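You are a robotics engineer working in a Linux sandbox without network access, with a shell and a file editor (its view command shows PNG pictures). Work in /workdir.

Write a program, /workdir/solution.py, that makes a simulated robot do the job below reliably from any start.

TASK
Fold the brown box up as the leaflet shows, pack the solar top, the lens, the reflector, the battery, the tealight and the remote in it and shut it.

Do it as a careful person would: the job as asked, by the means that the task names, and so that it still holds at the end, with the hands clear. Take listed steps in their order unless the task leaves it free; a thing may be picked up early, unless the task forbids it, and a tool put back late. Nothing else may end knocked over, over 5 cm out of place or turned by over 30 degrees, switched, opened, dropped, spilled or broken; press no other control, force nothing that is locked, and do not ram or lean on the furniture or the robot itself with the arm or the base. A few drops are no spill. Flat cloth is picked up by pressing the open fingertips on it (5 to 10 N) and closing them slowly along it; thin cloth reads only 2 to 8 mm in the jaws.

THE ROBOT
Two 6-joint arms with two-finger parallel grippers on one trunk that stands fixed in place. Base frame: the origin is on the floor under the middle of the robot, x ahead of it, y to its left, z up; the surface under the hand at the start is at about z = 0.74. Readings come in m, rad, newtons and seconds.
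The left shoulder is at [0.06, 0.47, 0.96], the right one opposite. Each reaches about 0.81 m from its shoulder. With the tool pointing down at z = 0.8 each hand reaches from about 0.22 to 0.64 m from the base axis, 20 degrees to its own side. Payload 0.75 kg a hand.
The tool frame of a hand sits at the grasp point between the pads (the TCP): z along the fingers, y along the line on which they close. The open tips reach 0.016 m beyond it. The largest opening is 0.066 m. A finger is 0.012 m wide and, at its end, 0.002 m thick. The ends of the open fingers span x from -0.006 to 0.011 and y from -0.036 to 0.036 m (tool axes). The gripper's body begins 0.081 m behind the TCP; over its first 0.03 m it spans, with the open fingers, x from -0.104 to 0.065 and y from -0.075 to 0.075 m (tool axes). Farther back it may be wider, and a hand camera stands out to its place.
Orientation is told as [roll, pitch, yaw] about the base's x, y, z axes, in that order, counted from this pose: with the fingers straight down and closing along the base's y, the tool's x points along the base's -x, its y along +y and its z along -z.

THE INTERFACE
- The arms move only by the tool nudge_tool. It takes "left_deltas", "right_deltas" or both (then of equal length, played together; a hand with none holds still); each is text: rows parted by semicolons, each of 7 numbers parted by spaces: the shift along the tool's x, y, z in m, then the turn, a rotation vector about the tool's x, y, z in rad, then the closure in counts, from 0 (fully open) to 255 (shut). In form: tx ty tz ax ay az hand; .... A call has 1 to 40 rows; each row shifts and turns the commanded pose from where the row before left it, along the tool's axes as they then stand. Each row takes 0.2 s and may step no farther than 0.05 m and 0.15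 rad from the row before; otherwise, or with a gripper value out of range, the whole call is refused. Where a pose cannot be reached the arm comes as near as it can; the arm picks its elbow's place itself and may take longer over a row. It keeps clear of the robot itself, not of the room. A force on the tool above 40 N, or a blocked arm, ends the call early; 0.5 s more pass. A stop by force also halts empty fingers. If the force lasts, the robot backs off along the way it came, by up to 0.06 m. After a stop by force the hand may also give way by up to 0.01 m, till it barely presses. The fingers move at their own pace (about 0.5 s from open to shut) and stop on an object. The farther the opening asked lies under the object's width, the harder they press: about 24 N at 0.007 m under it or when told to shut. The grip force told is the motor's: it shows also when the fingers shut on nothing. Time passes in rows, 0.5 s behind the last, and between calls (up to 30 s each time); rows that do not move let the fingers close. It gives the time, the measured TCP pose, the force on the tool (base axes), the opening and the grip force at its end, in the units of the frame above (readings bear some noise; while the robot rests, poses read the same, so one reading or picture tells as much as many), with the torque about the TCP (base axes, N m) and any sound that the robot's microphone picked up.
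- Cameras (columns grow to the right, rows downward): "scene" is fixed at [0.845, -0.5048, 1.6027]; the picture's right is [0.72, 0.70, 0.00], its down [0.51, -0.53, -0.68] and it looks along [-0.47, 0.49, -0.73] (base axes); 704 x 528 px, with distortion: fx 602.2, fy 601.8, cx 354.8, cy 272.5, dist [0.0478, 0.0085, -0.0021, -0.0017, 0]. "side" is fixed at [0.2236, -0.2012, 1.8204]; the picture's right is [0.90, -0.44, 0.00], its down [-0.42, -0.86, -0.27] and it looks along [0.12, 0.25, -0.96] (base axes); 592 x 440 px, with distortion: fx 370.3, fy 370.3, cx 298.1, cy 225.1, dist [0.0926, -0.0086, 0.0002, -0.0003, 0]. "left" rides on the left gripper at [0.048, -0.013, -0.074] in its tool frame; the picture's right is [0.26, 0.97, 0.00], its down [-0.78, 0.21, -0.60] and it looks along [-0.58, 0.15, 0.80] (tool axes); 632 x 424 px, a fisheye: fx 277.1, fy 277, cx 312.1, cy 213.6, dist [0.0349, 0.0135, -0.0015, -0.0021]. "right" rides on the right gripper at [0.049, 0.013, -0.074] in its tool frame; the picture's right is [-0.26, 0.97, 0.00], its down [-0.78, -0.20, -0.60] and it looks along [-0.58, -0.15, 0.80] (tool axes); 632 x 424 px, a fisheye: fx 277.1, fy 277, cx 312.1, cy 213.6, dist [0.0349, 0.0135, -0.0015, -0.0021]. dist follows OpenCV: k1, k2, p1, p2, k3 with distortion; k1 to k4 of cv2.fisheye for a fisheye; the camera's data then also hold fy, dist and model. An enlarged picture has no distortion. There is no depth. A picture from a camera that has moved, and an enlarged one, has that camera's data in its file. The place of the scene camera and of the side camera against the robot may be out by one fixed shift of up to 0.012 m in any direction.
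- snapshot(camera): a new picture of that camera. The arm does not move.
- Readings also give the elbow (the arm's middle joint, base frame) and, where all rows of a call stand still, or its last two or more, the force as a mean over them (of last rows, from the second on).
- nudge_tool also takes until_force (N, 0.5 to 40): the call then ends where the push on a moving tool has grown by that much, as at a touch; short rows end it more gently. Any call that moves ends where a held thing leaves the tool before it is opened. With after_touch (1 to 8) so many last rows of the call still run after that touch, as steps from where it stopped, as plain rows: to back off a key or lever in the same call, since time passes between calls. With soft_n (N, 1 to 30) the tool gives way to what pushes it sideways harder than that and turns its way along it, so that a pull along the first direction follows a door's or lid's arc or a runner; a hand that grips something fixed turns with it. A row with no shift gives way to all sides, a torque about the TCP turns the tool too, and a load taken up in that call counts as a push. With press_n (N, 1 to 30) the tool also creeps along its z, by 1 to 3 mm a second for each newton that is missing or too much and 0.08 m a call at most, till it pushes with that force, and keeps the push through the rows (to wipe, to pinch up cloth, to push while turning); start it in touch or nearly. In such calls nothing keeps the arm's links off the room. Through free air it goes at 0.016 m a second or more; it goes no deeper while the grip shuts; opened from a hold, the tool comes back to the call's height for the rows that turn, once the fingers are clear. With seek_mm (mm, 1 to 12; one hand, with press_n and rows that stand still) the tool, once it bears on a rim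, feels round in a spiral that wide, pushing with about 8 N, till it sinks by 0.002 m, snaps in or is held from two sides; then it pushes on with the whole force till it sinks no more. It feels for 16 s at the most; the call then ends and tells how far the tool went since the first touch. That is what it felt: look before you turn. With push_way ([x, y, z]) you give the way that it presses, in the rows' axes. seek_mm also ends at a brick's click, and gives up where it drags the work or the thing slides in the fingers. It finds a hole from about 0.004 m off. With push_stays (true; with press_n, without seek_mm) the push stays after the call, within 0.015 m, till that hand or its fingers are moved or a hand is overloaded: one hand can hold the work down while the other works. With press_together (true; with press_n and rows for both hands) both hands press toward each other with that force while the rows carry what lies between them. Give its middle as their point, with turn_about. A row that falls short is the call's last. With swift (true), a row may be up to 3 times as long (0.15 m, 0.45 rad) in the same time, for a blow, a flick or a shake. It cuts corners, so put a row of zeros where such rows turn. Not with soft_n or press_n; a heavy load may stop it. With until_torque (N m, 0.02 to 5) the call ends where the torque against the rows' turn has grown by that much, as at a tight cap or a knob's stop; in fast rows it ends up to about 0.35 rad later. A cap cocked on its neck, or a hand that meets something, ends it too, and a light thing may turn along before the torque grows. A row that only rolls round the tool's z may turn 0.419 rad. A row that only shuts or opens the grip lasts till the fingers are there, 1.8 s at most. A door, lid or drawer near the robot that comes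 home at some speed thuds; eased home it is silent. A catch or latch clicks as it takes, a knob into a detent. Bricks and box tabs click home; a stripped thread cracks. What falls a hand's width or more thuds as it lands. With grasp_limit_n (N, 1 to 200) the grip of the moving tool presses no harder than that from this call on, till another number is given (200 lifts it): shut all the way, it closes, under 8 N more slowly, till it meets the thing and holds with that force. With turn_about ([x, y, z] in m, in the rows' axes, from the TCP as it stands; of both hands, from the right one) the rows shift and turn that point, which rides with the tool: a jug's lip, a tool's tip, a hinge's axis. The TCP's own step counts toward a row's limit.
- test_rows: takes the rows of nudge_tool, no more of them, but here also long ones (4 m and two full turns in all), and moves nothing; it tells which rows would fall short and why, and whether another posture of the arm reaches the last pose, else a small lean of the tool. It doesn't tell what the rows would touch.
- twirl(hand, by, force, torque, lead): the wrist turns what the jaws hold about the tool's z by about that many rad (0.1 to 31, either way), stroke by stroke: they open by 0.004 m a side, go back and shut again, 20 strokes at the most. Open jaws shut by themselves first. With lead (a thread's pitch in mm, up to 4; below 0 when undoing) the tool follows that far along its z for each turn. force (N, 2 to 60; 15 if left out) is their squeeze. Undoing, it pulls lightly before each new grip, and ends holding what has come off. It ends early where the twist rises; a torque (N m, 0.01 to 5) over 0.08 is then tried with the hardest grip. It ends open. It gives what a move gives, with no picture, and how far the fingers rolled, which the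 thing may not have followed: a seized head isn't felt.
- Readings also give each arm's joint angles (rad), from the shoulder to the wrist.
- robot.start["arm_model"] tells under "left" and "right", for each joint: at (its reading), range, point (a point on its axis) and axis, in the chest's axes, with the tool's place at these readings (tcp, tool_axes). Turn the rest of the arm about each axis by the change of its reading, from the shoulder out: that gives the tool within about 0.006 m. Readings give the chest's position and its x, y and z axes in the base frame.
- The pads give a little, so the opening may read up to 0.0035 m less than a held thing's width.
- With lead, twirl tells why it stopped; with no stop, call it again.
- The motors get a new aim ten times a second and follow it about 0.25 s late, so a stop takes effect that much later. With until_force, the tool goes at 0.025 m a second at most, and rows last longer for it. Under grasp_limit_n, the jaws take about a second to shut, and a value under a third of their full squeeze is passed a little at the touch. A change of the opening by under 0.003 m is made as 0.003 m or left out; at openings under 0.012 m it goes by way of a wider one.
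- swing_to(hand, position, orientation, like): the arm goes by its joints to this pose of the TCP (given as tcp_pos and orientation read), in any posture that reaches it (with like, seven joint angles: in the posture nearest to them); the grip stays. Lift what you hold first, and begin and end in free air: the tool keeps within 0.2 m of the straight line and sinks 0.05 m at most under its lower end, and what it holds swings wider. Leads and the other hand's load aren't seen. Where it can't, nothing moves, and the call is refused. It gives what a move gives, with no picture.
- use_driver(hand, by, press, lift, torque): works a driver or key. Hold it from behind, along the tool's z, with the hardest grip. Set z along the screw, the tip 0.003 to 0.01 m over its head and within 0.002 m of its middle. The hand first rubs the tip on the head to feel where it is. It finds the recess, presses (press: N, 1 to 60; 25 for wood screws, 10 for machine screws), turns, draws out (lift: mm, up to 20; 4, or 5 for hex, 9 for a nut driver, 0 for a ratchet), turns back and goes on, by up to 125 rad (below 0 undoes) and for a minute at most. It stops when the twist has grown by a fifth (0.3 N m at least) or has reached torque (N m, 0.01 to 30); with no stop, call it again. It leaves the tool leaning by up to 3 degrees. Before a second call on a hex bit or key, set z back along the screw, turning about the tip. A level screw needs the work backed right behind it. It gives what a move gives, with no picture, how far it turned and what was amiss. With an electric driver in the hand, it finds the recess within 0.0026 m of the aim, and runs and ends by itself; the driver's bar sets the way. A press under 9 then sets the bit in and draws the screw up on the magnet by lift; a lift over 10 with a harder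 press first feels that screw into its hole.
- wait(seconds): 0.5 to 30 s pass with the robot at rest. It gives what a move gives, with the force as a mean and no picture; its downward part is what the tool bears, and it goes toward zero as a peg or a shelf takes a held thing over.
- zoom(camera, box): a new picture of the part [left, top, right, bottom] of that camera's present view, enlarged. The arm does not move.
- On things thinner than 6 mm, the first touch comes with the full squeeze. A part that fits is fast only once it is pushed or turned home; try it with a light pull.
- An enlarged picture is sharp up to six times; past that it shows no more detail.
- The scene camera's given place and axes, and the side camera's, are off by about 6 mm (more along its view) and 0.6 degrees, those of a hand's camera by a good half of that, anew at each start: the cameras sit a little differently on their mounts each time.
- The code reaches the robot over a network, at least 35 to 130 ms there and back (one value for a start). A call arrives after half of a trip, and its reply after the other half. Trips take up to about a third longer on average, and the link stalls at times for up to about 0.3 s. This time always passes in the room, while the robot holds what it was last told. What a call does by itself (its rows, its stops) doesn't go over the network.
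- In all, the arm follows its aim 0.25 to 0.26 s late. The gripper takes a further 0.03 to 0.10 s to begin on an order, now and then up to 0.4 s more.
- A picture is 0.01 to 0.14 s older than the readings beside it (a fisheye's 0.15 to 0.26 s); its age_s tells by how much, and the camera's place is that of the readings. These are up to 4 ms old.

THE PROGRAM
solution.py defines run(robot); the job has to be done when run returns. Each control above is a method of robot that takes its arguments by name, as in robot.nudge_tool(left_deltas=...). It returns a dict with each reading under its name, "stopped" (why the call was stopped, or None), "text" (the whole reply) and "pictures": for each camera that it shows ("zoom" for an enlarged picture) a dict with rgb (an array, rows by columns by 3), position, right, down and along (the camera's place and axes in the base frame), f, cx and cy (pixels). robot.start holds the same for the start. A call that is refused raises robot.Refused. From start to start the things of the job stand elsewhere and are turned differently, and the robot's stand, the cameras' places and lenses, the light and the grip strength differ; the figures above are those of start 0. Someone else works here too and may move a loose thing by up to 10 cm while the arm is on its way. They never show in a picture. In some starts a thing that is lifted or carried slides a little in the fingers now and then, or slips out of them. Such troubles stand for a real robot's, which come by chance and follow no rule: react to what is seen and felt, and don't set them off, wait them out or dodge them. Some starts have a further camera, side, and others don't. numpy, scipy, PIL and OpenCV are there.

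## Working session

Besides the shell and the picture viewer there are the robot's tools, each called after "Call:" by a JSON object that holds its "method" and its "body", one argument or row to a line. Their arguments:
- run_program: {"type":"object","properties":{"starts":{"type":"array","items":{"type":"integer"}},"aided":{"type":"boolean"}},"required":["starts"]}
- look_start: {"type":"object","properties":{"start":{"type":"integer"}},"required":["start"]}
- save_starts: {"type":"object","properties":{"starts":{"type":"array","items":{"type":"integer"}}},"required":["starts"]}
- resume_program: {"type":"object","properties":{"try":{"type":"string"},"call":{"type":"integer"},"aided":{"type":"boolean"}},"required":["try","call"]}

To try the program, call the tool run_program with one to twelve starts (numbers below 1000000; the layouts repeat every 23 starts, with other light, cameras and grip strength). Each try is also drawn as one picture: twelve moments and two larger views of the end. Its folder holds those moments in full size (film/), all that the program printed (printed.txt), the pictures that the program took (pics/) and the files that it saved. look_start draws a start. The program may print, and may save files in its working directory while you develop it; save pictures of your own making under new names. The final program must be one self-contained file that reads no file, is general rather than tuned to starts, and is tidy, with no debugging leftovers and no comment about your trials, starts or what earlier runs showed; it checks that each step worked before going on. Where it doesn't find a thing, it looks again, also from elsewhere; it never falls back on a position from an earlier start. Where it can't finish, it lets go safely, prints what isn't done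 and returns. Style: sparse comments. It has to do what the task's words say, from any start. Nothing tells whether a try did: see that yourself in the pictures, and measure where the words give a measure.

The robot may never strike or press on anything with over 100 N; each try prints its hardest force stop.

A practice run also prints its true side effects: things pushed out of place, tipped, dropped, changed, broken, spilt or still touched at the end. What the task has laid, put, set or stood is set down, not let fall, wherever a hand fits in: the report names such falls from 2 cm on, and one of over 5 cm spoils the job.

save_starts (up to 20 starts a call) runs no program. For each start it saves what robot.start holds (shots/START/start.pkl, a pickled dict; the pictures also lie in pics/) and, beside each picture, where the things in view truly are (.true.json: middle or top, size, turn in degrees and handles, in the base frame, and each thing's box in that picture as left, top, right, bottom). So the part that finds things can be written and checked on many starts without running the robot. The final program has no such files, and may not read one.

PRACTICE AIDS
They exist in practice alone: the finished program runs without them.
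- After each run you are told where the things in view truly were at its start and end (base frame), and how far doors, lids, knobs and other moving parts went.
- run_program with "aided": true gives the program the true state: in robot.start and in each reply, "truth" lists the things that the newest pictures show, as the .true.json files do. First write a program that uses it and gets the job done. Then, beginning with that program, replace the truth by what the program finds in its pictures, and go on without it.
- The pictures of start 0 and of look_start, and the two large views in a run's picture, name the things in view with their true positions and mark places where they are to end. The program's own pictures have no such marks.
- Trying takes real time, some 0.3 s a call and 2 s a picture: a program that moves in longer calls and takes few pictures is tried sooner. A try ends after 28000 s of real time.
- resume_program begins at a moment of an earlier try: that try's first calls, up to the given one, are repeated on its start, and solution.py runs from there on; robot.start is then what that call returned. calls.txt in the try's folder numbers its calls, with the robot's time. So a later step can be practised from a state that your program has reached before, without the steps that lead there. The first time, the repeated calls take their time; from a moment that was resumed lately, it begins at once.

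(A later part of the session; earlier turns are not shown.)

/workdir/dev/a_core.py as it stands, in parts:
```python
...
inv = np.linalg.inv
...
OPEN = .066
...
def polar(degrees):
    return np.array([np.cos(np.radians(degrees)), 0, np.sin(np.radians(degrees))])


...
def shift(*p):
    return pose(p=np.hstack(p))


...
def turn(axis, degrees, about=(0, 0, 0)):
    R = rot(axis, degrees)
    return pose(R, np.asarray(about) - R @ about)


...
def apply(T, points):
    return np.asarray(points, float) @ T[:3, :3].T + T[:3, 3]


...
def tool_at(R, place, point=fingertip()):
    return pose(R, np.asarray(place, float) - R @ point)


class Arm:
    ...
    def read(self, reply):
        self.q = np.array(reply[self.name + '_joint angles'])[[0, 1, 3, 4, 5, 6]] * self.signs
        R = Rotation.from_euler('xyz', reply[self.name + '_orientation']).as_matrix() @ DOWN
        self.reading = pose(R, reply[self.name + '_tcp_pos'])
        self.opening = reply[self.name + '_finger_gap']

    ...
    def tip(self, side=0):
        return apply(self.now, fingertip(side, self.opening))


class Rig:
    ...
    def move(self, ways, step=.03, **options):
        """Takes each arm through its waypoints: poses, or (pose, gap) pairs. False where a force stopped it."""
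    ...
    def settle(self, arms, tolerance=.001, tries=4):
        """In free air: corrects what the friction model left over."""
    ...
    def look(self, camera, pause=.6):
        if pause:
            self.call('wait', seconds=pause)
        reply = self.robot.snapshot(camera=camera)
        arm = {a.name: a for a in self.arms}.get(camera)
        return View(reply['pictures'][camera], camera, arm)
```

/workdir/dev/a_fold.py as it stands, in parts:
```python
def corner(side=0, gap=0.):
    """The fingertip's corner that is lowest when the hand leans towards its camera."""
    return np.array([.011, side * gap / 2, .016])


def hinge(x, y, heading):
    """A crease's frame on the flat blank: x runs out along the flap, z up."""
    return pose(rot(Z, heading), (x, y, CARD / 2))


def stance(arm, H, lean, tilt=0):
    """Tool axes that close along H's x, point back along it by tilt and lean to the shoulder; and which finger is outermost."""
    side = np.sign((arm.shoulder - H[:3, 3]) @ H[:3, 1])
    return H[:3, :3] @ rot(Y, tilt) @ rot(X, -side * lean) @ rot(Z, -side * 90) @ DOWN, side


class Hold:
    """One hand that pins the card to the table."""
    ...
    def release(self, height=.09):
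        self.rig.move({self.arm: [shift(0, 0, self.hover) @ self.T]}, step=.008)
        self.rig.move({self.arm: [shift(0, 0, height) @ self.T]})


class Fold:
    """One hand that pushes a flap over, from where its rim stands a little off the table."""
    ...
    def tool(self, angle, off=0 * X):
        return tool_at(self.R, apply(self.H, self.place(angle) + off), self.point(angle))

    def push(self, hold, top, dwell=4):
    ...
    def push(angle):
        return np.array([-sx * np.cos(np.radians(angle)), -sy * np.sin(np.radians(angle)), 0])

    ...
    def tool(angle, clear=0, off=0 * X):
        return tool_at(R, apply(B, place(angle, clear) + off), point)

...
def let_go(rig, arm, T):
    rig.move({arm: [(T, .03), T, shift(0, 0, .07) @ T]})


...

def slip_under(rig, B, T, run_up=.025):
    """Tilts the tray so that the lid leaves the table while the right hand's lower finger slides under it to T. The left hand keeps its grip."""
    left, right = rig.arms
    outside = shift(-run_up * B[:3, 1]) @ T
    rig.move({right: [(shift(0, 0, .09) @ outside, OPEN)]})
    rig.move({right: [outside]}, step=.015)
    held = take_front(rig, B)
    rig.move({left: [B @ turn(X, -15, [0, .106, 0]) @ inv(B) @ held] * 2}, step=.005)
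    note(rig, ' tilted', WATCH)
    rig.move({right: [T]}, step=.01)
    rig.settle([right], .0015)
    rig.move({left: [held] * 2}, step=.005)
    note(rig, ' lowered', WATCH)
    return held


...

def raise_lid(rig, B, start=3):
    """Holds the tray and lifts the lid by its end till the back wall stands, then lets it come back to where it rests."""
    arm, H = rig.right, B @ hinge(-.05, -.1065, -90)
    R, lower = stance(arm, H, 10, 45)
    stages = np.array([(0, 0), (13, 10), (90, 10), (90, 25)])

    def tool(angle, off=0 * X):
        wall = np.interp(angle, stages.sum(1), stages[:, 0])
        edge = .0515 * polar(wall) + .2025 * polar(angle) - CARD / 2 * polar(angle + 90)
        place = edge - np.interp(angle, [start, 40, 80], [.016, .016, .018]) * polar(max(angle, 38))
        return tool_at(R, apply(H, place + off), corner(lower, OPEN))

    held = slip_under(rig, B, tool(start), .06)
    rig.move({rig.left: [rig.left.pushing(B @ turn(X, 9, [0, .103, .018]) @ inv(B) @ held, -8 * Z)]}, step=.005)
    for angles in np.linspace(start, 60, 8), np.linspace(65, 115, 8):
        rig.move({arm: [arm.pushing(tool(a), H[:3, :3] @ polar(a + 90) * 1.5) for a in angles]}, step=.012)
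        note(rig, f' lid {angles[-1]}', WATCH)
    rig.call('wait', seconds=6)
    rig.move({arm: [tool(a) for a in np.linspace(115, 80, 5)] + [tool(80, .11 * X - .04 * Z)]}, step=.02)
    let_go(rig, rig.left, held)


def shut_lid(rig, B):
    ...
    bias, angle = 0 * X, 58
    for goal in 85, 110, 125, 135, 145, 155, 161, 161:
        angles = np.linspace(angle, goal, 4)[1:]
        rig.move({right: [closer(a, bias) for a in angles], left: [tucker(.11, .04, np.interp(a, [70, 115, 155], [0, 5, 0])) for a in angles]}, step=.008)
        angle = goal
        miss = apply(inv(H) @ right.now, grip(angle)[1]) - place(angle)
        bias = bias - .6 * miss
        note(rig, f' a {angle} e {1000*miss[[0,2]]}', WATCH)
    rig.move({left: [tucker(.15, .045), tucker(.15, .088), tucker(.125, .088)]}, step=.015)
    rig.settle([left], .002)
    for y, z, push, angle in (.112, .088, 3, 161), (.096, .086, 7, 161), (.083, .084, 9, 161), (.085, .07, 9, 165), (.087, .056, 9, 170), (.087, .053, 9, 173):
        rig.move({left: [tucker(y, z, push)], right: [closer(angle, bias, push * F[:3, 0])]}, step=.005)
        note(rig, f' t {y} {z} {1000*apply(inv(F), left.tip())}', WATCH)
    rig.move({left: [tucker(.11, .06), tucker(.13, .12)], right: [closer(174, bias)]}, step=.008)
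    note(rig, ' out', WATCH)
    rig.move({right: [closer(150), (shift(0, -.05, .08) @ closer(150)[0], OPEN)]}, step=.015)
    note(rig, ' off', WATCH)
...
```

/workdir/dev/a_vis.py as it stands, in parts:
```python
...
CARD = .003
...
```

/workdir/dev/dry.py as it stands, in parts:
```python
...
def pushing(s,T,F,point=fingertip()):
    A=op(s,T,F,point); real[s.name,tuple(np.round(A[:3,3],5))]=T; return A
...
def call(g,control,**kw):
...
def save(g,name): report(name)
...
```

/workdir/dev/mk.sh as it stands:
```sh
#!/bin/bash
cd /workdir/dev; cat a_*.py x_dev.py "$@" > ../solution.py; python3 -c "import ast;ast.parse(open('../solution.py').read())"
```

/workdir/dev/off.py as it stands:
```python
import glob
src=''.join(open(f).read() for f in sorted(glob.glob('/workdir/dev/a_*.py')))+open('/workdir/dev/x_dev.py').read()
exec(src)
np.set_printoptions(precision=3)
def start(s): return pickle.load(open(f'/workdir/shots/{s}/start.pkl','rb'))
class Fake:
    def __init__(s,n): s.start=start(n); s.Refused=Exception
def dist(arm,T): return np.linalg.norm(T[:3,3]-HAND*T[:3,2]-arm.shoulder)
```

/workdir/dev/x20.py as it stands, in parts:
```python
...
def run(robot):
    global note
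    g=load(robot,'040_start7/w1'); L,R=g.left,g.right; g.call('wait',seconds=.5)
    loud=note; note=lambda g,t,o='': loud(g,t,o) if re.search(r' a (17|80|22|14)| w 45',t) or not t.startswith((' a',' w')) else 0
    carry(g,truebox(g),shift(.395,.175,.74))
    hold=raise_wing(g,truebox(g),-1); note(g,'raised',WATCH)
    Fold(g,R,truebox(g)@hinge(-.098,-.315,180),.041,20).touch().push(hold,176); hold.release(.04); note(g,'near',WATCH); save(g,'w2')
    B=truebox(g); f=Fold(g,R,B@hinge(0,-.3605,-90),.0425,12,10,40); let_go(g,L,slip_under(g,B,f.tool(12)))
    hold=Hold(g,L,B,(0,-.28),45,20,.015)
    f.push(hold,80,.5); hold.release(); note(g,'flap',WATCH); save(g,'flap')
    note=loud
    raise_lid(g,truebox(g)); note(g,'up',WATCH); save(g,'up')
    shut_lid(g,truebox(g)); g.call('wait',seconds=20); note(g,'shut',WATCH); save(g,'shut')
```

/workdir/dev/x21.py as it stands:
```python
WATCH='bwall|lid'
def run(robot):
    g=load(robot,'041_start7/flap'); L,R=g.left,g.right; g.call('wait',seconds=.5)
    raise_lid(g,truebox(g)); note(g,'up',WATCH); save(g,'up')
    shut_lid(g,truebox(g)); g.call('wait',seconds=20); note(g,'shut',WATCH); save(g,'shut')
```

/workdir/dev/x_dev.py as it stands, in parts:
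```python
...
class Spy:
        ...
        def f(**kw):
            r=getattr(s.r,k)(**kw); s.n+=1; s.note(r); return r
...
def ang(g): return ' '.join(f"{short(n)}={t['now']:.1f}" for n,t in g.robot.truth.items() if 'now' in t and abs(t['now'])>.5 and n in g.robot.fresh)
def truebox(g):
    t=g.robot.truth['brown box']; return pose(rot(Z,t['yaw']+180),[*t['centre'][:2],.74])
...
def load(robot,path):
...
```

Call:
{"method": "resume_program", "body": {
  "try": "041_start7",
  "call": 597,
  "aided": true
}}

```text
start 7: the program ran to its end; ended at 1109 s after 42 calls; force stops 0; side effects: none; picture: runs/043_start7/film.png
truly, at the start (base frame, m): brown box middle [0.462, -0.051, 0.741], turned -179.0 degrees; solar top middle [0.328, 0.237, 0.75], turned 12.0 degrees; brown box inside top [0.462, -0.053, 0.743], turned -179.0 degrees; lens middle [0.311, 0.319, 0.751], turned 13.0 degrees; reflector middle [0.423, 0.219, 0.752], turned 0.0 degrees; battery middle [0.46, 0.361, 0.748], turned 7.0 degrees; tealight middle [0.532, 0.234, 0.753], turned 45.0 degrees; remote middle [0.632, 0.242, 0.748], turned 14.0 degrees; brown box right front ear middle [0.332, 0.079, 0.741], turned to -0.0 degrees (shut 90.0, open 0.0); brown box right side middle [0.335, -0.054, 0.741], turned to 0.0 degrees (shut 90.0, open 0.0); brown box inner wall middle [0.458, 0.138, 0.741], turned to 0.0 degrees (shut 90.0, open 0.0); brown box wall top middle [0.459, 0.11, 0.741], turned to -0.0 degrees (shut 90.0, open 0.0); brown box front wall middle [0.459, 0.081, 0.741], turned to -0.0 degrees (shut 90.0, open 0.0); brown box right back ear middle [0.337, -0.185, 0.741], turned to 0.0 degrees (shut 90.0, open 0.0); brown box left front ear middle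 [0.586, 0.084, 0.741], turned to -0.0 degrees (shut 90.0, open 0.0); brown box back wall middle [0.464, -0.184, 0.741], turned to -0.0 degrees (shut 90.0, open 0.0)
truly, at the end (base frame, m): brown box middle [0.46, 0.39, 0.741], turned 167.0 degrees; solar top middle [0.484, 0.319, 0.753], turned -11.0 degrees; brown box inside top [0.46, 0.389, 0.743], turned 167.0 degrees; lens middle [0.405, 0.341, 0.754], turned 0.0 degrees; reflector middle [0.494, 0.373, 0.755], turned -12.0 degrees; battery middle [0.417, 0.395, 0.751], turned -103.0 degrees; tealight middle [0.426, 0.449, 0.756], turned 2.0 degrees; remote middle [0.508, 0.431, 0.751], turned -101.0 degrees; brown box lid flap middle [0.383, 0.042, 0.827], turned to 54.5 degrees (shut 90.0, open 0.0); brown box right back ear middle [0.366, 0.305, 0.767], turned to 89.7 degrees (shut 90.0, open 0.0); brown box lid middle [0.405, 0.142, 0.776], turned to 14.3 degrees (shut 90.0, open 0.0); brown box right lid wing middle [0.315, 0.165, 0.796], turned to 101.8 degrees (shut 90.0, open 0.0); brown box back wall middle [0.432, 0.261, 0.743], turned to 3.6 degrees (shut 90.0, open 0.0); brown box left back ear middle [0.509, 0.273, 0.767], turned to 88.8 degrees (shut 90.0, open 0.0); brown box left lid wing middle [0.499, 0.124, 0.796], turned to 94.8 degrees (shut 90.0, open 0.0); brown box right side middle [0.361, 0.413, 0.767], turned to 89.5 degrees (shut 90.0, open 0.0)
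truly, parts that move: brown box right front ear turns from 90 (shut) to 0 (open) degrees: -0 at the start, -0 to 90.7 on the way, 90.7 at the end; brown box right side turns from 90 (shut) to 0 (open) degrees: 0 at the start, 0 to 89.5 on the way, 89.5 at the end; brown box inner wall turns from 90 (shut) to 0 (open) degrees: 0 at the start, 0 to 94.4 on the way, 93.6 at the end; brown box wall top turns from 90 (shut) to 0 (open) degrees: -0 at the start, -0 to 86.6 on the way, 85.6 at the end; brown box front wall turns from 90 (shut) to 0 (open) degrees: -0 at the start, -0 to 90.5 on the way, 90.5 at the end; brown box right back ear turns from 90 (shut) to 0 (open) degrees: 0 at the start, 0 to 89.9 on the way, 89.7 at the end; brown box left front ear turns from 90 (shut) to 0 (open) degrees: -0 at the start, -0 to -0 on the way, -0 at the end; brown box back wall turns from 90 (shut) to 0 (open) degrees: -0 at the start, -0 to 8.2 on the way, 3.6 at the end
 tilted lidflap=42.0 lid=-3.7 Nlidwing=102.0 [0.403, 0.18] -179.0 tilt 12
 lowered lidflap=42.2 Nlidwing=101.9 [0.407, 0.177] -178.0
 lid 60.0 lidflap=42.2 lid=12.1 Nlidwing=101.9 [0.408, 0.177] -178.0
 lid 115.0 lidflap=42.2 lid=23.3 Nlidwing=101.9 [0.408, 0.177] -178.0
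up lidflap=42.2 lid=9.3 Nlidwing=101.9 [0.408, 0.177] -178.0
saved up call 615
 a 85 e [2.6 0.9] lidflap=85.3 lid=10.1 Nlidwing=101.8 [0.436, 0.29] 178.0
 a 110 e [3.5 5.4] lidflap=99.9 lid=40.5 Nlidwing=101.8 [0.436, 0.293] 178.0
 a 125 e [4.8 5.5] lidflap=102.4 lid=47.9 Nlidwing=101.8 [0.437, 0.299] 177.0
 a 135 e [ -9.4 -12.9] lidflap=58.8 lid=17.2 Nlidwing=101.8 Flidwing=94.9 bwall=6.0 [0.454, 0.362] 169.0
 a 145 e [ 0.7 -8.9] lidflap=55.8 lid=16.2 Nlidwing=101.8 Flidwing=94.9 bwall=6.5 [0.454, 0.362] 169.0
 a 155 e [ 4.1 -6.2] lidflap=54.1 lid=16.3 Nlidwing=101.8 Flidwing=94.9 bwall=5.9 [0.455, 0.369] 170.0
 a 161 e [ 2.6 -3.1] lidflap=53.2 lid=16.4 Nlidwing=101.8 Flidwing=94.8 bwall=5.8 [0.457, 0.376] 170.0
 a 161 e [ 2.  -2.5] lidflap=53.2 lid=16.3 Nlidwing=101.8 Flidwing=94.8 bwall=6.1 [0.457, 0.377] 170.0
 t 0.112 0.088 [108.9   0.4  90. ] lidflap=52.3 lid=16.2 Nlidwing=101.8 Flidwing=94.8 bwall=7.3 [0.458, 0.38] 169.0
 t 0.096 0.086 [87.8  1.  90.3] lidflap=52.0 lid=16.1 Nlidwing=101.8 Flidwing=94.8 bwall=7.9 [0.459, 0.385] 168.0
 t 0.083 0.084 [72.5  2.5 88.4] lidflap=52.0 lid=16.1 Nlidwing=101.8 Flidwing=94.8 bwall=8.2 [0.459, 0.386] 167.0
 t 0.085 0.07 [73.1  5.3 74.3] lidflap=52.4 lid=16.3 Nlidwing=101.8 Flidwing=94.8 bwall=7.8 [0.46, 0.388] 167.0
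 t 0.087 0.056 [75.8  5.2 60.1] lidflap=53.8 lid=16.3 Nlidwing=101.8 Flidwing=94.8 bwall=6.5 [0.46, 0.389] 167.0
 t 0.087 0.053 [76.7  5.9 57. ] lidflap=54.6 lid=16.3 Nlidwing=101.8 Flidwing=94.8 bwall=5.9 [0.46, 0.39] 167.0
 out lidflap=54.7 lid=14.9 Nlidwing=101.8 Flidwing=94.8 bwall=4.9 [0.46, 0.39] 167.0
 off lidflap=54.5 lid=14.3 Nlidwing=101.8 Flidwing=94.8 bwall=3.6 [0.46, 0.39] 167.0
 pressed lidflap=54.5 lid=14.3 Nlidwing=101.8 Flidwing=94.8 bwall=3.6 [0.46, 0.39] 167.0
shut lidflap=54.5 lid=14.3 Nlidwing=101.8 Flidwing=94.8 bwall=3.6 [0.46, 0.39] 167.0
saved shut call 639
```

View /workdir/runs/043_start7/film.png

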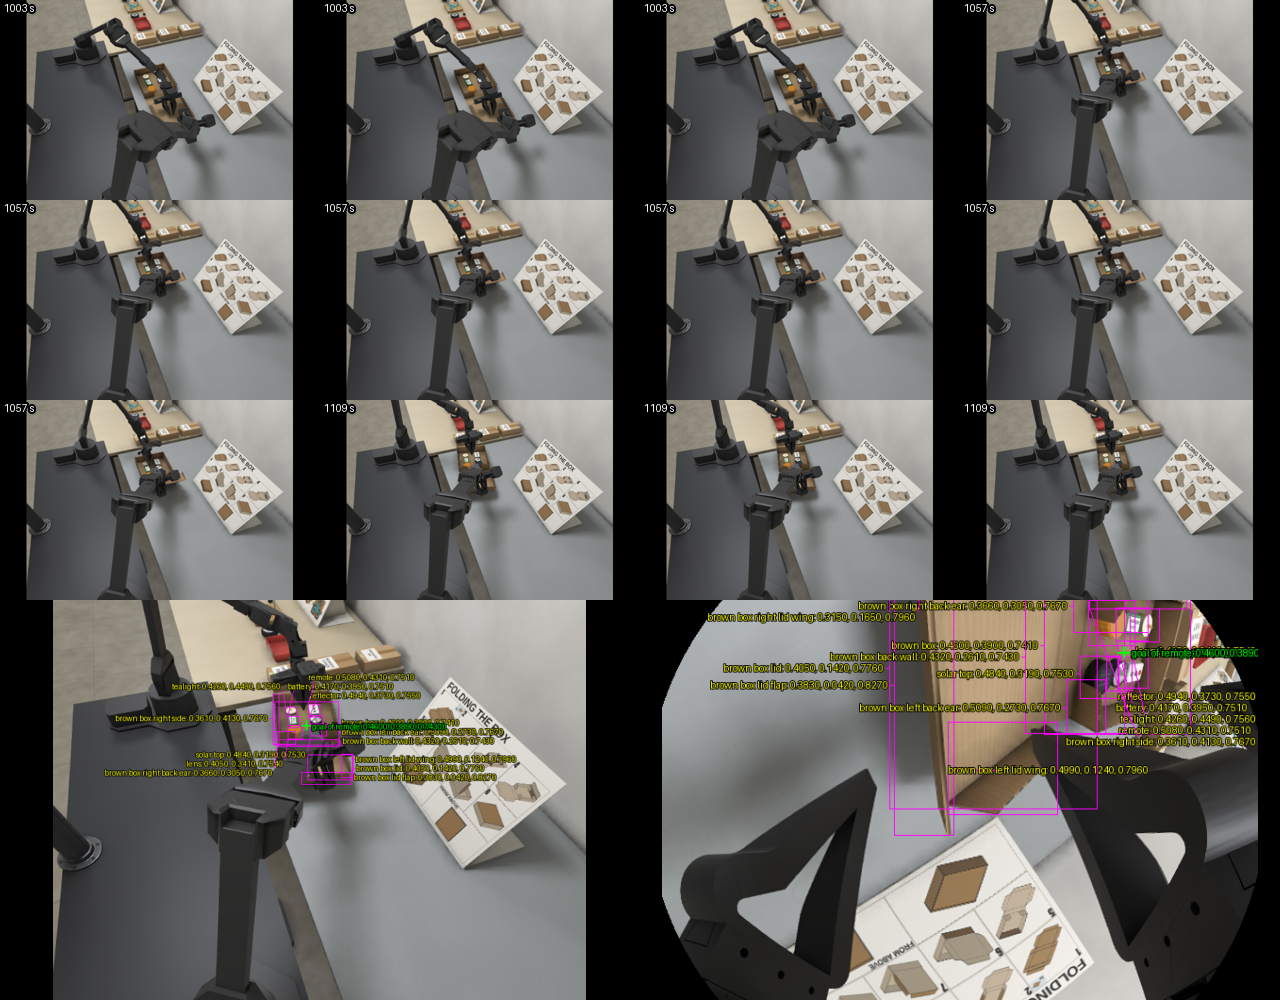

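```bash
cd /workdir/dev; cat >> x_dev.py <<'E'
def where(g,*names):
    B=inv(truebox(g)); print(*[f"{n} {1000*apply(B,g.robot.truth['brown box '+n]['centre'])} {g.robot.truth['brown box '+n]['now']}" for n in names if 'brown box '+n in g.robot.fresh])
E
cat > x22.py <<'E'
WATCH='bwall|lid'
def run(robot):
    global note
    g=load(robot,'041_start7/flap'); L,R=g.left,g.right; g.call('wait',seconds=.5)
    def note(g,t,o=''):
        g.robot.snapshot(camera='scene'); print(t,1000*apply(inv(truebox(g)),R.tip(1)),1000*apply(inv(truebox(g)),R.tip(-1)),g.robot.truth['brown box']['tilt'],end=' '); where(g,'back wall','lid','lid flap')
    raise_lid(g,truebox(g)); note(g,'up',WATCH); g.look('right'); g.look('left')
E
./mk.sh x22.py
```

```text
(no output)
```

Call:
{"method": "resume_program", "body": {
  "try": "041_start7",
  "call": 597,
  "aided": true
}}

```text
start 7: the program ran to its end; ended at 1049 s after 26 calls; force stops 0; side effects: spares box lid is still touched; picture: runs/044_start7/film.png
truly, at the start (base frame, m): brown box middle [0.462, -0.051, 0.741], turned -179.0 degrees; solar top middle [0.328, 0.237, 0.75], turned 12.0 degrees; brown box inside top [0.462, -0.053, 0.743], turned -179.0 degrees; lens middle [0.311, 0.319, 0.751], turned 13.0 degrees; reflector middle [0.423, 0.219, 0.752], turned 0.0 degrees; battery middle [0.46, 0.361, 0.748], turned 7.0 degrees; tealight middle [0.532, 0.234, 0.753], turned 45.0 degrees; remote middle [0.632, 0.242, 0.748], turned 14.0 degrees; brown box right front ear middle [0.332, 0.079, 0.741], turned to -0.0 degrees (shut 90.0, open 0.0); brown box right side middle [0.335, -0.054, 0.741], turned to 0.0 degrees (shut 90.0, open 0.0); brown box inner wall middle [0.458, 0.138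, 0.741], turned to 0.0 degrees (shut 90.0, open 0.0); brown box wall top middle [0.459, 0.11, 0.741], turned to -0.0 degrees (shut 90.0, open 0.0); brown box front wall middle [0.459, 0.081, 0.741], turned to -0.0 degrees (shut 90.0, open 0.0); brown box right back ear middle [0.337, -0.185, 0.741], turned to 0.0 degrees (shut 90.0, open 0.0); brown box left front ear middle [0.586, 0.084, 0.741], turned to -0.0 degrees (shut 90.0, open 0.0); brown box back wall middle [0.464, -0.184, 0.741], turned to -0.0 degrees (shut 90.0, open 0.0)
truly, at the end (base frame, m): brown box middle [0.406, 0.177, 0.741], turned -179.0 degrees; solar top middle [0.446, 0.121, 0.753], turned 2.0 degrees; brown box inside top [0.406, 0.175, 0.743], turned -179.0 degrees; lens middle [0.365, 0.123, 0.754], turned 16.0 degrees; reflector middle [0.444, 0.177, 0.755], turned 1.0 degrees; battery middle [0.365, 0.181, 0.751], turned -89.0 degrees; tealight middle [0.363, 0.236, 0.756], turned 16.0 degrees; remote middle [0.447, 0.238, 0.751], turned -89.0 degrees; brown box lid flap middle [0.412, -0.092, 0.956], turned to 42.2 degrees (shut 90.0, open 0.0); brown box wall top middle [0.403, 0.28, 0.793], turned to 85.2 degrees (shut 90.0, open 0.0); brown box inner wall middle [0.403, 0.276, 0.768], turned to 94.0 degrees (shut 90.0, open 0.0); brown box front wall middle [0.403, 0.283, 0.767], turned to 89.5 degrees (shut 90.0, open 0.0); brown box right front ear middle [0.331, 0.278, 0.767], turned to 89.6 degrees (shut 90.0, open 0.0); brown box right lid wing middle [0.318, -0.02, 0.871], turned to 101.9 degrees (shut 90.0, open 0.0); brown box lid middle [0.411, -0.031, 0.855], turned to 9.6 degrees (shut 90.0, open 0.0); brown box left side middle [0.507, 0.179, 0.767], turned to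 90.3 degrees (shut 90.0, open 0.0)
truly, parts that move: brown box right front ear turns from 90 (shut) to 0 (open) degrees: -0 at the start, -0 to 90 on the way, 89.6 at the end; brown box right side turns from 90 (shut) to 0 (open) degrees: 0 at the start, 0 to 89.5 on the way, 89.5 at the end; brown box inner wall turns from 90 (shut) to 0 (open) degrees: 0 at the start, 0 to 94.4 on the way, 94 at the end; brown box wall top turns from 90 (shut) to 0 (open) degrees: -0 at the start, -0 to 86.5 on the way, 85.2 at the end; brown box front wall turns from 90 (shut) to 0 (open) degrees: -0 at the start, -0 to 90.5 on the way, 89.5 at the end; brown box right back ear turns from 90 (shut) to 0 (open) degrees: 0 at the start, 0 to 89.9 on the way, 89.9 at the end; brown box left front ear turns from 90 (shut) to 0 (open) degrees: -0 at the start, -0 to -0 on the way, -0 at the end; brown box back wall turns from 90 (shut) to 0 (open) degrees: -0 at the start, -0 to -0 on the way, 0 at the end
 tilted [ -43.5 -361.6   49.9] [ -43.6 -408.2    3. ] 12 lid [   1.5 -257.1   47. ] -3.8 lid flap [   1.5 -374.1   60. ] 42.0
 lowered [ -51.6 -298.3   49.7] [ -52.5 -345.     3. ] 0 lid [  -2.  -258.1   11. ] 0.8 lid flap [  -3.1 -374.1   32. ] 42.2
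 lid 60.0 [ -48.9 -186.9  248. ] [ -49.  -234.   201.6] 0 lid [   0.7 -191.   128. ] 12.0 lid flap [   0.9 -236.1  237. ] 42.2
 lid 115.0 [-44.9  15.8 265.7] [-45.  -31.4 219.4] 0 lid [ -0.1 -64.  145. ] 23.9 lid flap [ -0.1  -3.  246. ] 42.2
up [ -48.2 -221.2  235.8] [ -48.3 -268.5  189.6] 0 lid [   1.4 -208.1  116. ] 9.6 lid flap [   1.3 -269.1  216. ] 42.2
```

```bash
cd /workdir/dev; python3 - <<'E'
s=open('a_fold.py').read()
i=s.index('def raise_lid')
s=s[:i]+'''def on_lid(angle, reach):
    """A place on the lid's outer face, in the back wall's hinge frame, when the lid points at that angle."""
    wall = np.interp(angle, [0, 23, 104], [0, 13, 90])
    return .0515 * polar(wall) + reach * polar(angle) - CARD / 2 * polar(angle + 90)


def under_lid(arm, H, angle, off=0 * X):
    return tool_at(stance(arm, H, 10, 45)[0], apply(H, on_lid(angle, .2025) - .03 * polar(max(angle, 68)) + off))


def raise_lid(rig, B):
    """Holds the tray and lifts the lid by its end till the back wall stands, then lets it come back to about where it rests."""
    arm, H = rig.right, B @ hinge(-.04, -.1065, -90)
    held = slip_under(rig, B, under_lid(arm, H, 11), .05, 0)
    rig.move({rig.left: [rig.left.pushing(B @ turn(X, 9, [0, .103, .018]) @ inv(B) @ held, -8 * Z)]}, step=.005)
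    for angles in np.linspace(11, 60, 8), np.linspace(65, 115, 8):
        rig.move({arm: [arm.pushing(under_lid(arm, H, a), H[:3, :3] @ polar(a + 90) * 1.5) for a in angles]}, step=.012)
        note(rig, f' lid {angles[-1]}', WATCH)
    rig.call('wait', seconds=6)
    rig.move({arm: [under_lid(arm, H, a) for a in np.linspace(115, 55, 7)]}, step=.02)
    let_go(rig, rig.left, held)


def shut_lid(rig, B):
    """The right hand brings the lid down and backs the box, while the left hand stops it sliding and then tucks the flap in."""
    left, right = rig.arms
    H, F = B @ hinge(-.04, -.1065, -90), B @ hinge(0, 0, 90)

    def grip(angle):
        R, lower = stance(right, H, 10, np.interp(angle, [100, 120], [45, 30]))
        gap = np.interp(angle, [108, 125, 150, 160], [0, OPEN, OPEN, .058])
        return R, corner(-lower, gap), gap

    def place(angle):
        return on_lid(angle, np.interp(angle, [85, 100, 108], [.175, .09, .05]))

    def closer(angle, off=0 * X, push=0 * X):
        R, point, gap = grip(angle)
        force = H[:3, :3] @ polar(angle + 90) * np.interp(angle, [60, 85, 108, 115], [0, 1, 3.5, 7]) + push
        return right.pushing(tool_at(R, apply(H, place(angle) + off), point), force, point), gap

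    def tucker(y, z, push=0):
        R, lower = stance(left, F, 0, 45)
        return left.pushing(tool_at(R, apply(F, [y, 0, z - CARD / 2])), -push * F[:3, 0])

    rig.move({left: [(tucker(.135, .11), 0)]})
    rig.move({left: [tucker(.12, .042), tucker(.111, .04)]}, step=.012)
    bias, angle = 0 * X, 65
    for goal in 85, 100, 110, 125, 135, 145, 155, 161, 161:
        angles = np.linspace(angle, goal, 4)[1:]
        rig.move({right: [closer(a, bias) for a in angles], left: [tucker(.11, .04, np.interp(a, [70, 115, 155], [0, 5, 0])) for a in angles]}, step=.008)
        angle = goal
        miss = apply(inv(H) @ right.now, grip(angle)[1]) - place(angle)
        bias = bias - .6 * miss
        note(rig, f' a {angle} e {1000*miss[[0,2]]}', WATCH)
'''+s[s.index("    rig.move({left: [tucker(.15, .045)"):]
s=s.replace("def slip_under(rig, B, T, run_up=.025):","def slip_under(rig, B, T, run_up=.025, gap=OPEN):").replace("[(shift(0, 0, .09) @ outside, OPEN)]})\n    rig.move({right","[(shift(0, 0, .09) @ outside, gap)]})\n    rig.move({right")
open('a_fold.py','w').write(s)
E
cat > x22.py <<'E'
WATCH='bwall|lid'
def run(robot):
    global note
    g=load(robot,'041_start7/flap'); L,R=g.left,g.right; g.call('wait',seconds=.5)
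    def note(g,t,o=''):
        b=g.robot.truth['brown box']; l=g.robot.truth['brown box lid']; p=apply(inv(truebox(g)),l['centre']); a=np.radians(l['now'])
        w=np.degrees(np.arctan2(p[2]-.0015,-.1065-p[1])-np.arctan2(.1012*np.sin(a),.0515+.1012*np.cos(a)))
        print(t,f'wall {w:.0f}',*[w for w in ang(g).split() if 'lid' in w],b['centre'][:2],b['yaw'],b['tilt'])
    raise_lid(g,truebox(g)); note(g,'up',WATCH); save(g,'up')
    shut_lid(g,truebox(g)); g.call('wait',seconds=20); note(g,'shut',WATCH); save(g,'shut')
E
python3 dry.py x21.py .403,.178,0; ./mk.sh x22.py
```

```text
up 15 calls: hands=0.071 l.bodyz=0.082 l.fingerz=0.024 l.joint=0.344 l.leaflet=0.142 l.q4=0.588 l.reach=0.055 l.xmin=0.351 r.bodyz=0.022 r.fingerz=0.017 r.joint=0.482 r.leaflet=0.195 r.q4=0.474 r.reach=0.049 r.xmin=0.285
shut 24 calls: hands=0.107 l.bodyz=0.048 l.fingerz=0.042 l.joint=0.701 l.leaflet=0.143 l.q4=0.626 l.reach=0.193 l.xmin=0.344 r.bodyz=0.081 r.fingerz=0.035 r.joint=0.299 r.leaflet=0.247 r.q4=0.413 r.reach=0.068 r.xmin=0.294
```

Call:
{"method": "resume_program", "body": {
  "try": "041_start7",
  "call": 597,
  "aided": true
}}

```text
start 7: the program ran to its end; ended at 1113 s after 41 calls; force stops 0; side effects: spares box lid is still touched; picture: runs/045_start7/film.png
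truly, at the start (base frame, m): brown box middle [0.462, -0.051, 0.741], turned -179.0 degrees; solar top middle [0.328, 0.237, 0.75], turned 12.0 degrees; brown box inside top [0.462, -0.053, 0.743], turned -179.0 degrees; lens middle [0.311, 0.319, 0.751], turned 13.0 degrees; reflector middle [0.423, 0.219, 0.752], turned 0.0 degrees; battery middle [0.46, 0.361, 0.748], turned 7.0 degrees; tealight middle [0.532, 0.234, 0.753], turned 45.0 degrees; remote middle [0.632, 0.242, 0.748], turned 14.0 degrees; brown box right front ear middle [0.332, 0.079, 0.741], turned to -0.0 degrees (shut 90.0, open 0.0); brown box right side middle [0.335, -0.054, 0.741], turned to 0.0 degrees (shut 90.0, open 0.0); brown box inner wall middle [0.458, 0.138, 0.741], turned to 0.0 degrees (shut 90.0, open 0.0); brown box wall top middle [0.459, 0.11, 0.741], turned to -0.0 degrees (shut 90.0, open 0.0); brown box front wall middle [0.459, 0.081, 0.741], turned to -0.0 degrees (shut 90.0, open 0.0); brown box right back ear middle [0.337, -0.185, 0.741], turned to 0.0 degrees (shut 90.0, open 0.0); brown box left front ear middle [0.586, 0.084, 0.741], turned to -0.0 degrees (shut 90.0, open 0.0); brown box back wall middle [0.464, -0.184, 0.741], turned to -0.0 degrees (shut 90.0, open 0.0)
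truly, at the end (base frame, m): brown box middle [0.407, 0.181, 0.741], turned 177.0 degrees; solar top middle [0.444, 0.123, 0.753], turned -2.0 degrees; brown box inside top [0.407, 0.179, 0.743], turned 177.0 degrees; lens middle [0.363, 0.13, 0.754], turned 11.0 degrees; reflector middle [0.446, 0.179, 0.755], turned -3.0 degrees; tealight middle [0.368, 0.246, 0.756], turned 12.0 degrees; remote middle [0.452, 0.242, 0.751], turned -92.0 degrees; brown box lid middle [0.401, 0.058, 0.882], turned to 46.5 degrees (shut 90.0, open 0.0); brown box right lid wing middle [0.309, 0.083, 0.883], turned to 101.5 degrees (shut 90.0, open 0.0); brown box lid flap middle [0.403, 0.087, 0.999], turned to 30.5 degrees (shut 90.0, open 0.0); brown box wall top middle [0.412, 0.284, 0.793], turned to 85.2 degrees (shut 90.0, open 0.0); brown box back wall middle [0.401, 0.058, 0.762], turned to 52.2 degrees (shut 90.0, open 0.0); brown box left lid wing middle [0.498, 0.074, 0.883], turned to 94.8 degrees (shut 90.0, open 0.0); brown box right back ear middle [0.329, 0.08, 0.767], turned to 88.8 degrees (shut 90.0, open 0.0); brown box inner wall middle [0.412, 0.28, 0.768], turned to 94.0 degrees (shut 90.0, open 0.0); brown box left back ear middle [0.475, 0.074, 0.767], turned to 89.4 degrees (shut 90.0, open 0.0)
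truly, parts that move: brown box right front ear turns from 90 (shut) to 0 (open) degrees: -0 at the start, -0 to 90 on the way, 89.6 at the end; brown box right side turns from 90 (shut) to 0 (open) degrees: 0 at the start, 0 to 89.5 on the way, 89.5 at the end; brown box inner wall turns from 90 (shut) to 0 (open) degrees: 0 at the start, 0 to 94.3 on the way, 94 at the end; brown box wall top turns from 90 (shut) to 0 (open) degrees: -0 at the start, -0 to 86.6 on the way, 85.2 at the end; brown box front wall turns from 90 (shut) to 0 (open) degrees: -0 at the start, -0 to 90.5 on the way, 89.5 at the end; brown box right back ear turns from 90 (shut) to 0 (open) degrees: 0 at the start, 0 to 90.1 on the way, 88.8 at the end; brown box left front ear turns from 90 (shut) to 0 (open) degrees: -0 at the start, -0 to -0 on the way, -0 at the end; brown box back wall turns from 90 (shut) to 0 (open) degrees: -0 at the start, -0 to 90.5 on the way, 52.2 at the end
 tilted wall 25 lidflap=44.2 lid=-1.6 [0.403, 0.179] -179.0 12
 lowered wall 10 lidflap=44.7 lid=3.8 Nlidwing=101.9 [0.407, 0.177] -179.0 0
 lid 60.0 wall 48 lidflap=44.1 lid=12.8 Nlidwing=101.9 [0.407, 0.177] -179.0 0
 lid 115.0 wall 90 lidflap=44.1 lid=24.2 Nlidwing=101.9 [0.407, 0.177] -179.0 0
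up wall 45 lidflap=44.0 lid=10.3 Nlidwing=101.9 [0.407, 0.176] -179.0 0
saved up call 613
 a 85 e [-0.2 -0.4] wall 72 lidflap=44.0 lid=14.0 Nlidwing=101.8 [0.407, 0.172] -179.0 0
 a 100 e [-0.9  1.9] wall 87 lidflap=44.0 lid=16.0 Nlidwing=101.8 Flidwing=94.9 [0.407, 0.171] -179.0 0
 a 110 e [-1.4  3.6] wall 91 lid=24.6 Nlidwing=101.8 [0.407, 0.17] -179.0 0
 a 125 e [-2. -3.] wall 90 lid=41.0 Nlidwing=101.8 [0.406, 0.17] 179.0 0
 a 135 e [ 0.3 -3.9] wall 91 lid=48.0 Nlidwing=101.8 [0.406, 0.17] 179.0 0
 a 145 e [ 0.2 -3.9] wall 91 lidflap=43.9 lid=58.0 [0.406, 0.17] 179.0 0
 a 155 e [ 3.2 -5.9] wall 91 lidflap=43.9 lid=67.7 [0.406, 0.17] 179.0 0
 a 161 e [ 2.3 -4.1] wall 90 lidflap=43.9 lid=71.1 [0.407, 0.173] 179.0 0
 a 161 e [ 1.4 -3.2] wall 91 lidflap=43.9 lid=70.8 [0.407, 0.173] 179.0 0
 t 0.112 0.088 [111.4  -3.3  88.3] wall 91 lidflap=56.3 lid=67.5 [0.409, 0.174] 179.0 0
 t 0.096 0.086 [93.1 -3.  88.2] wall 91 lidflap=86.1 lid=63.4 [0.409, 0.175] 178.0 0
 t 0.083 0.084 [76.8 -1.8 87.4] wall 90 lidflap=110.6 lid=61.9 [0.408, 0.178] 178.0 0
 t 0.085 0.07 [77.3  0.3 73.4] wall 91 lidflap=105.7 lid=62.3 [0.408, 0.179] 178.0 0
 t 0.087 0.056 [79.8  0.7 58.8] wall 91 lidflap=106.3 lid=65.5 [0.408, 0.18] 178.0 0
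 t 0.087 0.053 [80.2  1.3 57. ] wall 91 lidflap=106.7 lid=66.0 [0.408, 0.181] 178.0 0
 out wall 87 lidflap=28.7 lid=82.9 [0.408, 0.181] 178.0 0
 off wall 53 lidflap=30.4 lid=47.1 Nlidwing=101.6 [0.407, 0.181] 177.0 0
 pressed wall 53 lid=46.8 Nlidwing=101.6 [0.407, 0.181] 177.0 0
shut wall 52 lidflap=30.5 lid=46.5 Nlidwing=101.5 Flidwing=94.8 [0.407, 0.181] 177.0 0
saved shut call 638
```

```bash
cd /workdir/dev
python3 - <<'E'
s=open('a_fold.py').read()
i=s.index("    def tucker(y, z, push=0):")
s=s[:i]+'''    def tucker(point, force=0 * X):
        return left.pushing(tool_at(stance(left, F, 0, 45)[0], apply(F, point)), F[:3, :3] @ force)

    def on_flap(rise, fold):
        return [-.1065, 0, .0515] + .2025 * polar(rise) + .027 * polar(rise - fold) + CARD / 2 * polar(rise - fold + 90)

    rig.move({left: [(tucker([.135, 0, .11]), 0)]})
    rig.move({left: [tucker([.12, 0, .04]), tucker([.111, 0, .038])]}, step=.012)
    bias, angle = 0 * X, 65
    for goal in 85, 100, 110, 125, 135, 145, 153, 158, 158:
        angles = np.linspace(angle, goal, 4)[1:]
        rig.move({right: [closer(a, bias) for a in angles],
                  left: [tucker([.11, 0, .038], -X * np.interp(a, [70, 115, 155], [0, 5, 0])) for a in angles]}, step=.008)
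        angle = goal
        miss = apply(inv(H) @ right.now, grip(angle)[1]) - place(angle)
        bias = bias - .6 * miss
        note(rig, f' a {angle} e {1000*miss[[0,2]]}', WATCH)
    rig.move({left: [tucker([.16, 0, .045]), tucker([.16, 0, .15]), tucker(on_flap(19, 48) + .035 * Z)]}, step=.015)
    rig.settle([left], .002)
    lead = 0 * X
    for rise, fold in (19, 52), (18, 65), (17, 78), (17, 90), (17, 100), (17, 106), (17, 106), (14, 104), (11, 102), (9, 100):
        force = polar(rise - fold - 90) * np.interp(fold, [45, 100], [0, 11])
        if fold < 60:
            force = force - Z
        angle = 176 - rise
        rig.move({left: [tucker(on_flap(rise, fold) + lead, force)], right: [closer(angle, bias, -force[0] * F[:3, 0])]}, step=.005)
        slip = apply(inv(F), left.tip()) - on_flap(rise, fold)
        miss = apply(inv(H) @ right.now, grip(angle)[1]) - place(angle)
        lead, bias = lead - .5 * slip, bias - .5 * miss * X
        note(rig, f' t {rise} {fold} {1000*slip[[0,2]]} {1000*miss[[0,2]]}', WATCH)
    rig.move({left: [tucker([.11, 0, .06]), tucker([.12, 0, .11])], right: [closer(angle, bias)]}, step=.008)
    note(rig, ' out', WATCH)
    rig.move({left: [tucker([.075, 0, .11])]}, step=.015)
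    rig.move({left: [tucker([.075, 0, .053]), tucker([.075, 0, .053], -12 * Z)], right: [closer(176, bias)]}, step=.005)
    note(rig, ' pressed', WATCH)
    rig.call('wait', seconds=10)
    rig.move({right: [closer(165, .01 * X), (shift(0, -.05, .08) @ closer(150)[0], OPEN)]}, step=.01)
    note(rig, ' off', WATCH)
    rig.move({left: [tucker([.075, 0, .06]), tucker([.1, 0, .15])]}, step=.008)
    note(rig, ' free', WATCH)
'''
open('a_fold.py','w').write(s)
s=open('x22.py').read()
s=s.replace("041_start7/flap","045_start7/up").replace("    raise_lid(g,truebox(g)); note(g,'up',WATCH); save(g,'up')\n","")
s=s.replace("        b=g.robot.truth","        if t.startswith(' a') and '158' not in t: return\n        b=g.robot.truth")
open('x23.py','w').write(s)
E
sed -i 's/    def note(g,t,o=..):/    def note(g,t,o=""):/' x23.py; ./mk.sh x23.py
```

```text
(no output)
```

Call:
{"method": "resume_program", "body": {
  "try": "045_start7",
  "call": 613,
  "aided": true
}}

```text
start 7: the program ran to its end; ended at 1131 s after 33 calls; force stops 0; side effects: spares box flap is still touched; picture: runs/046_start7/film.png
truly, at the start (base frame, m): brown box middle [0.462, -0.051, 0.741], turned -179.0 degrees; solar top middle [0.328, 0.237, 0.75], turned 12.0 degrees; brown box inside top [0.462, -0.053, 0.743], turned -179.0 degrees; lens middle [0.311, 0.319, 0.751], turned 13.0 degrees; reflector middle [0.423, 0.219, 0.752], turned 0.0 degrees; battery middle [0.46, 0.361, 0.748], turned 7.0 degrees; tealight middle [0.532, 0.234, 0.753], turned 45.0 degrees; remote middle [0.632, 0.242, 0.748], turned 14.0 degrees; brown box right front ear middle [0.332, 0.079, 0.741], turned to -0.0 degrees (shut 90.0, open 0.0); brown box right side middle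 [0.335, -0.054, 0.741], turned to 0.0 degrees (shut 90.0, open 0.0); brown box inner wall middle [0.458, 0.138, 0.741], turned to 0.0 degrees (shut 90.0, open 0.0); brown box wall top middle [0.459, 0.11, 0.741], turned to -0.0 degrees (shut 90.0, open 0.0); brown box front wall middle [0.459, 0.081, 0.741], turned to -0.0 degrees (shut 90.0, open 0.0); brown box right back ear middle [0.337, -0.185, 0.741], turned to 0.0 degrees (shut 90.0, open 0.0); brown box left front ear middle [0.586, 0.084, 0.741], turned to -0.0 degrees (shut 90.0, open 0.0); brown box back wall middle [0.464, -0.184, 0.741], turned to -0.0 degrees (shut 90.0, open 0.0)
truly, at the end (base frame, m): brown box middle [0.406, 0.174, 0.741], turned 177.0 degrees; solar top middle [0.442, 0.117, 0.753], turned -3.0 degrees; brown box inside top [0.406, 0.172, 0.743], turned 177.0 degrees; lens middle [0.362, 0.124, 0.754], turned 11.0 degrees; reflector middle [0.444, 0.173, 0.755], turned -3.0 degrees; tealight middle [0.368, 0.24, 0.756], turned 12.0 degrees; remote middle [0.451, 0.235, 0.751], turned -93.0 degrees; brown box lid flap middle [0.41, 0.261, 0.894], turned to 19.3 degrees (shut 90.0, open 0.0); brown box wall top middle [0.411, 0.278, 0.793], turned to 85.1 degrees (shut 90.0, open 0.0); brown box back wall middle [0.401, 0.065, 0.767], turned to 84.1 degrees (shut 90.0, open 0.0); brown box right back ear middle [0.328, 0.074, 0.767], turned to 89.2 degrees (shut 90.0, open 0.0); brown box inner wall middle [0.411, 0.274, 0.768], turned to 94.0 degrees (shut 90.0, open 0.0); brown box lid middle [0.405, 0.151, 0.841], turned to 67.0 degrees (shut 90.0, open 0.0); brown box left back ear middle [0.474, 0.067, 0.767], turned to 89.5 degrees (shut 90.0, open 0.0); brown box right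 lid wing middle [0.313, 0.168, 0.826], turned to 101.7 degrees (shut 90.0, open 0.0); brown box left lid wing middle [0.501, 0.159, 0.825], turned to 94.8 degrees (shut 90.0, open 0.0)
truly, parts that move: brown box right front ear turns from 90 (shut) to 0 (open) degrees: -0 at the start, -0 to 90 on the way, 89.6 at the end; brown box right side turns from 90 (shut) to 0 (open) degrees: 0 at the start, 0 to 89.5 on the way, 89.5 at the end; brown box inner wall turns from 90 (shut) to 0 (open) degrees: 0 at the start, 0 to 94.3 on the way, 94 at the end; brown box wall top turns from 90 (shut) to 0 (open) degrees: -0 at the start, -0 to 86.6 on the way, 85.1 at the end; brown box front wall turns from 90 (shut) to 0 (open) degrees: -0 at the start, -0 to 90.5 on the way, 89.5 at the end; brown box right back ear turns from 90 (shut) to 0 (open) degrees: 0 at the start, 0 to 90.1 on the way, 89.2 at the end; brown box left front ear turns from 90 (shut) to 0 (open) degrees: -0 at the start, -0 to -0 on the way, -0 at the end; brown box back wall turns from 90 (shut) to 0 (open) degrees: -0 at the start, -0 to 90.5 on the way, 84.1 at the end
 a 158 e [ 1.8 -3.1] wall 91 lidflap=43.9 lid=67.4 [0.407, 0.172] 180.0 0
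 a 158 e [ 1.4 -3.7] wall 91 lidflap=43.9 lid=68.8 [0.407, 0.173] 180.0 0
 t 19 52 [-1.8 -1.4] [ 0.2 -3.9] wall 90 lidflap=45.8 lid=71.9 Nlidwing=101.8 [0.407, 0.172] 180.0 0
 t 18 65 [-1.9  1. ] [-2.4 -1.5] wall 90 lidflap=50.2 lid=73.0 Nlidwing=101.8 [0.408, 0.172] 180.0 0
 t 17 78 [-1.4  1.6] [-2.8 -0.3] wall 90 lidflap=51.3 lid=75.9 [0.407, 0.173] 179.0 0
 t 17 90 [-6.5  2.7] [-2.9 -1.5] wall 91 lidflap=45.0 lid=79.0 [0.406, 0.173] 179.0 0
 t 17 100 [-2.8  3.4] [-3.8 -1.7] wall 90 lidflap=44.7 lid=79.6 [0.406, 0.173] 178.0 0
 t 17 106 [-0.8  2.9] [-3.8 -0.3] wall 89 lidflap=44.7 lid=80.9 [0.407, 0.173] 177.0 0
 t 17 106 [-2.5  0.9] [-1.6 -1.1] wall 87 lidflap=44.7 lid=82.9 [0.406, 0.173] 177.0 0
 t 14 104 [-6.4  1. ] [-2.2  2.7] wall 91 lidflap=44.6 lid=82.8 [0.405, 0.173] 177.0 0
 t 11 102 [-5.3  1.7] [-0.3  2. ] wall 91 lidflap=44.6 lid=85.7 [0.406, 0.174] 177.0 0
 t 9 100 [-4.9  2.6] [-0.7  4.1] wall 91 lidflap=29.9 lid=87.2 [0.406, 0.174] 177.0 0
 out wall 86 lidflap=37.1 lid=80.9 [0.406, 0.174] 177.0 0
 pressed wall 91 lidflap=6.7 lid=88.5 [0.406, 0.174] 177.0 0
 off wall 91 lidflap=5.2 lid=88.5 Flidwing=94.8 [0.406, 0.174] 177.0 0
 free wall 84 lidflap=19.1 lid=67.8 [0.406, 0.174] 177.0 0
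shut wall 84 lidflap=19.3 lid=67.0 [0.406, 0.174] 177.0 0
saved shut call 646
```

```bash
cd /workdir/dev; python3 - <<'E'
s=open('a_fold.py').read()
s=s.replace("H, F = B @ hinge(-.04, -.1065, -90), B @ hinge(0, 0, 90)","H, F = B @ hinge(-.025, -.1065, -90), B @ hinge(-.025, 0, 90)")
s=s.replace("arm, H = rig.right, B @ hinge(-.04, -.1065, -90)","arm, H = rig.right, B @ hinge(-.025, -.1065, -90)")
s=s.replace("tucker([.16, 0, .15]), tucker(on_flap(19, 48) + .035 * Z)]","tucker([.16, 0, .11]), tucker(on_flap(20, 60) + .02 * polar(25))]")
s=s.replace("(19, 52), (18, 65), (17, 78), (17, 90), (17, 100), (17, 106), (17, 106), (14, 104), (11, 102), (9, 100):","(20, 62), (20, 74), (19.5, 86), (18.5, 96), (17.5, 104), (16.5, 105), (14, 104), (11, 102), (9, 100):")
s=s.replace("""np.interp(fold, [45, 100], [0, 11])
        if fold < 60:
            force = force - Z
        angle = 176 - rise""","""np.interp(fold, [60, 105], [0, 9])
        angle = 174 - rise""")
s=s.replace("for goal in 85, 100, 110, 125, 135, 145, 153, 158, 158:","for goal in 85, 100, 110, 125, 135, 145, 153, 159, 159:")
s=s.replace("tucker([.075, 0, .06]), tucker([.1, 0, .15])]","tucker([.075, 0, .06]), tucker([.1, 0, .13]), tucker([.2, 0, .18])]")
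open('a_fold.py','w').write(s)
s=open('x23.py').read()
s=s.replace("045_start7/up","041_start7/w2").replace("'158' not in t","'159' not in t")
s=s.replace("    shut_lid","""    B=truebox(g); f=Fold(g,R,B@hinge(0,-.3605,-90),.0425,12,10,40); let_go(g,L,slip_under(g,B,f.tool(12)))
    hold=Hold(g,L,B,(0,-.28),45,20,.015)
    f.push(hold,106,.5); hold.release(); note(g,'flap',WATCH); save(g,'flap')
    raise_lid(g,truebox(g)); note(g,'up',WATCH); save(g,'up')
    shut_lid""")
open('x24.py','w').write(s)
E
./mk.sh x24.py
```

```text
(no output)
```

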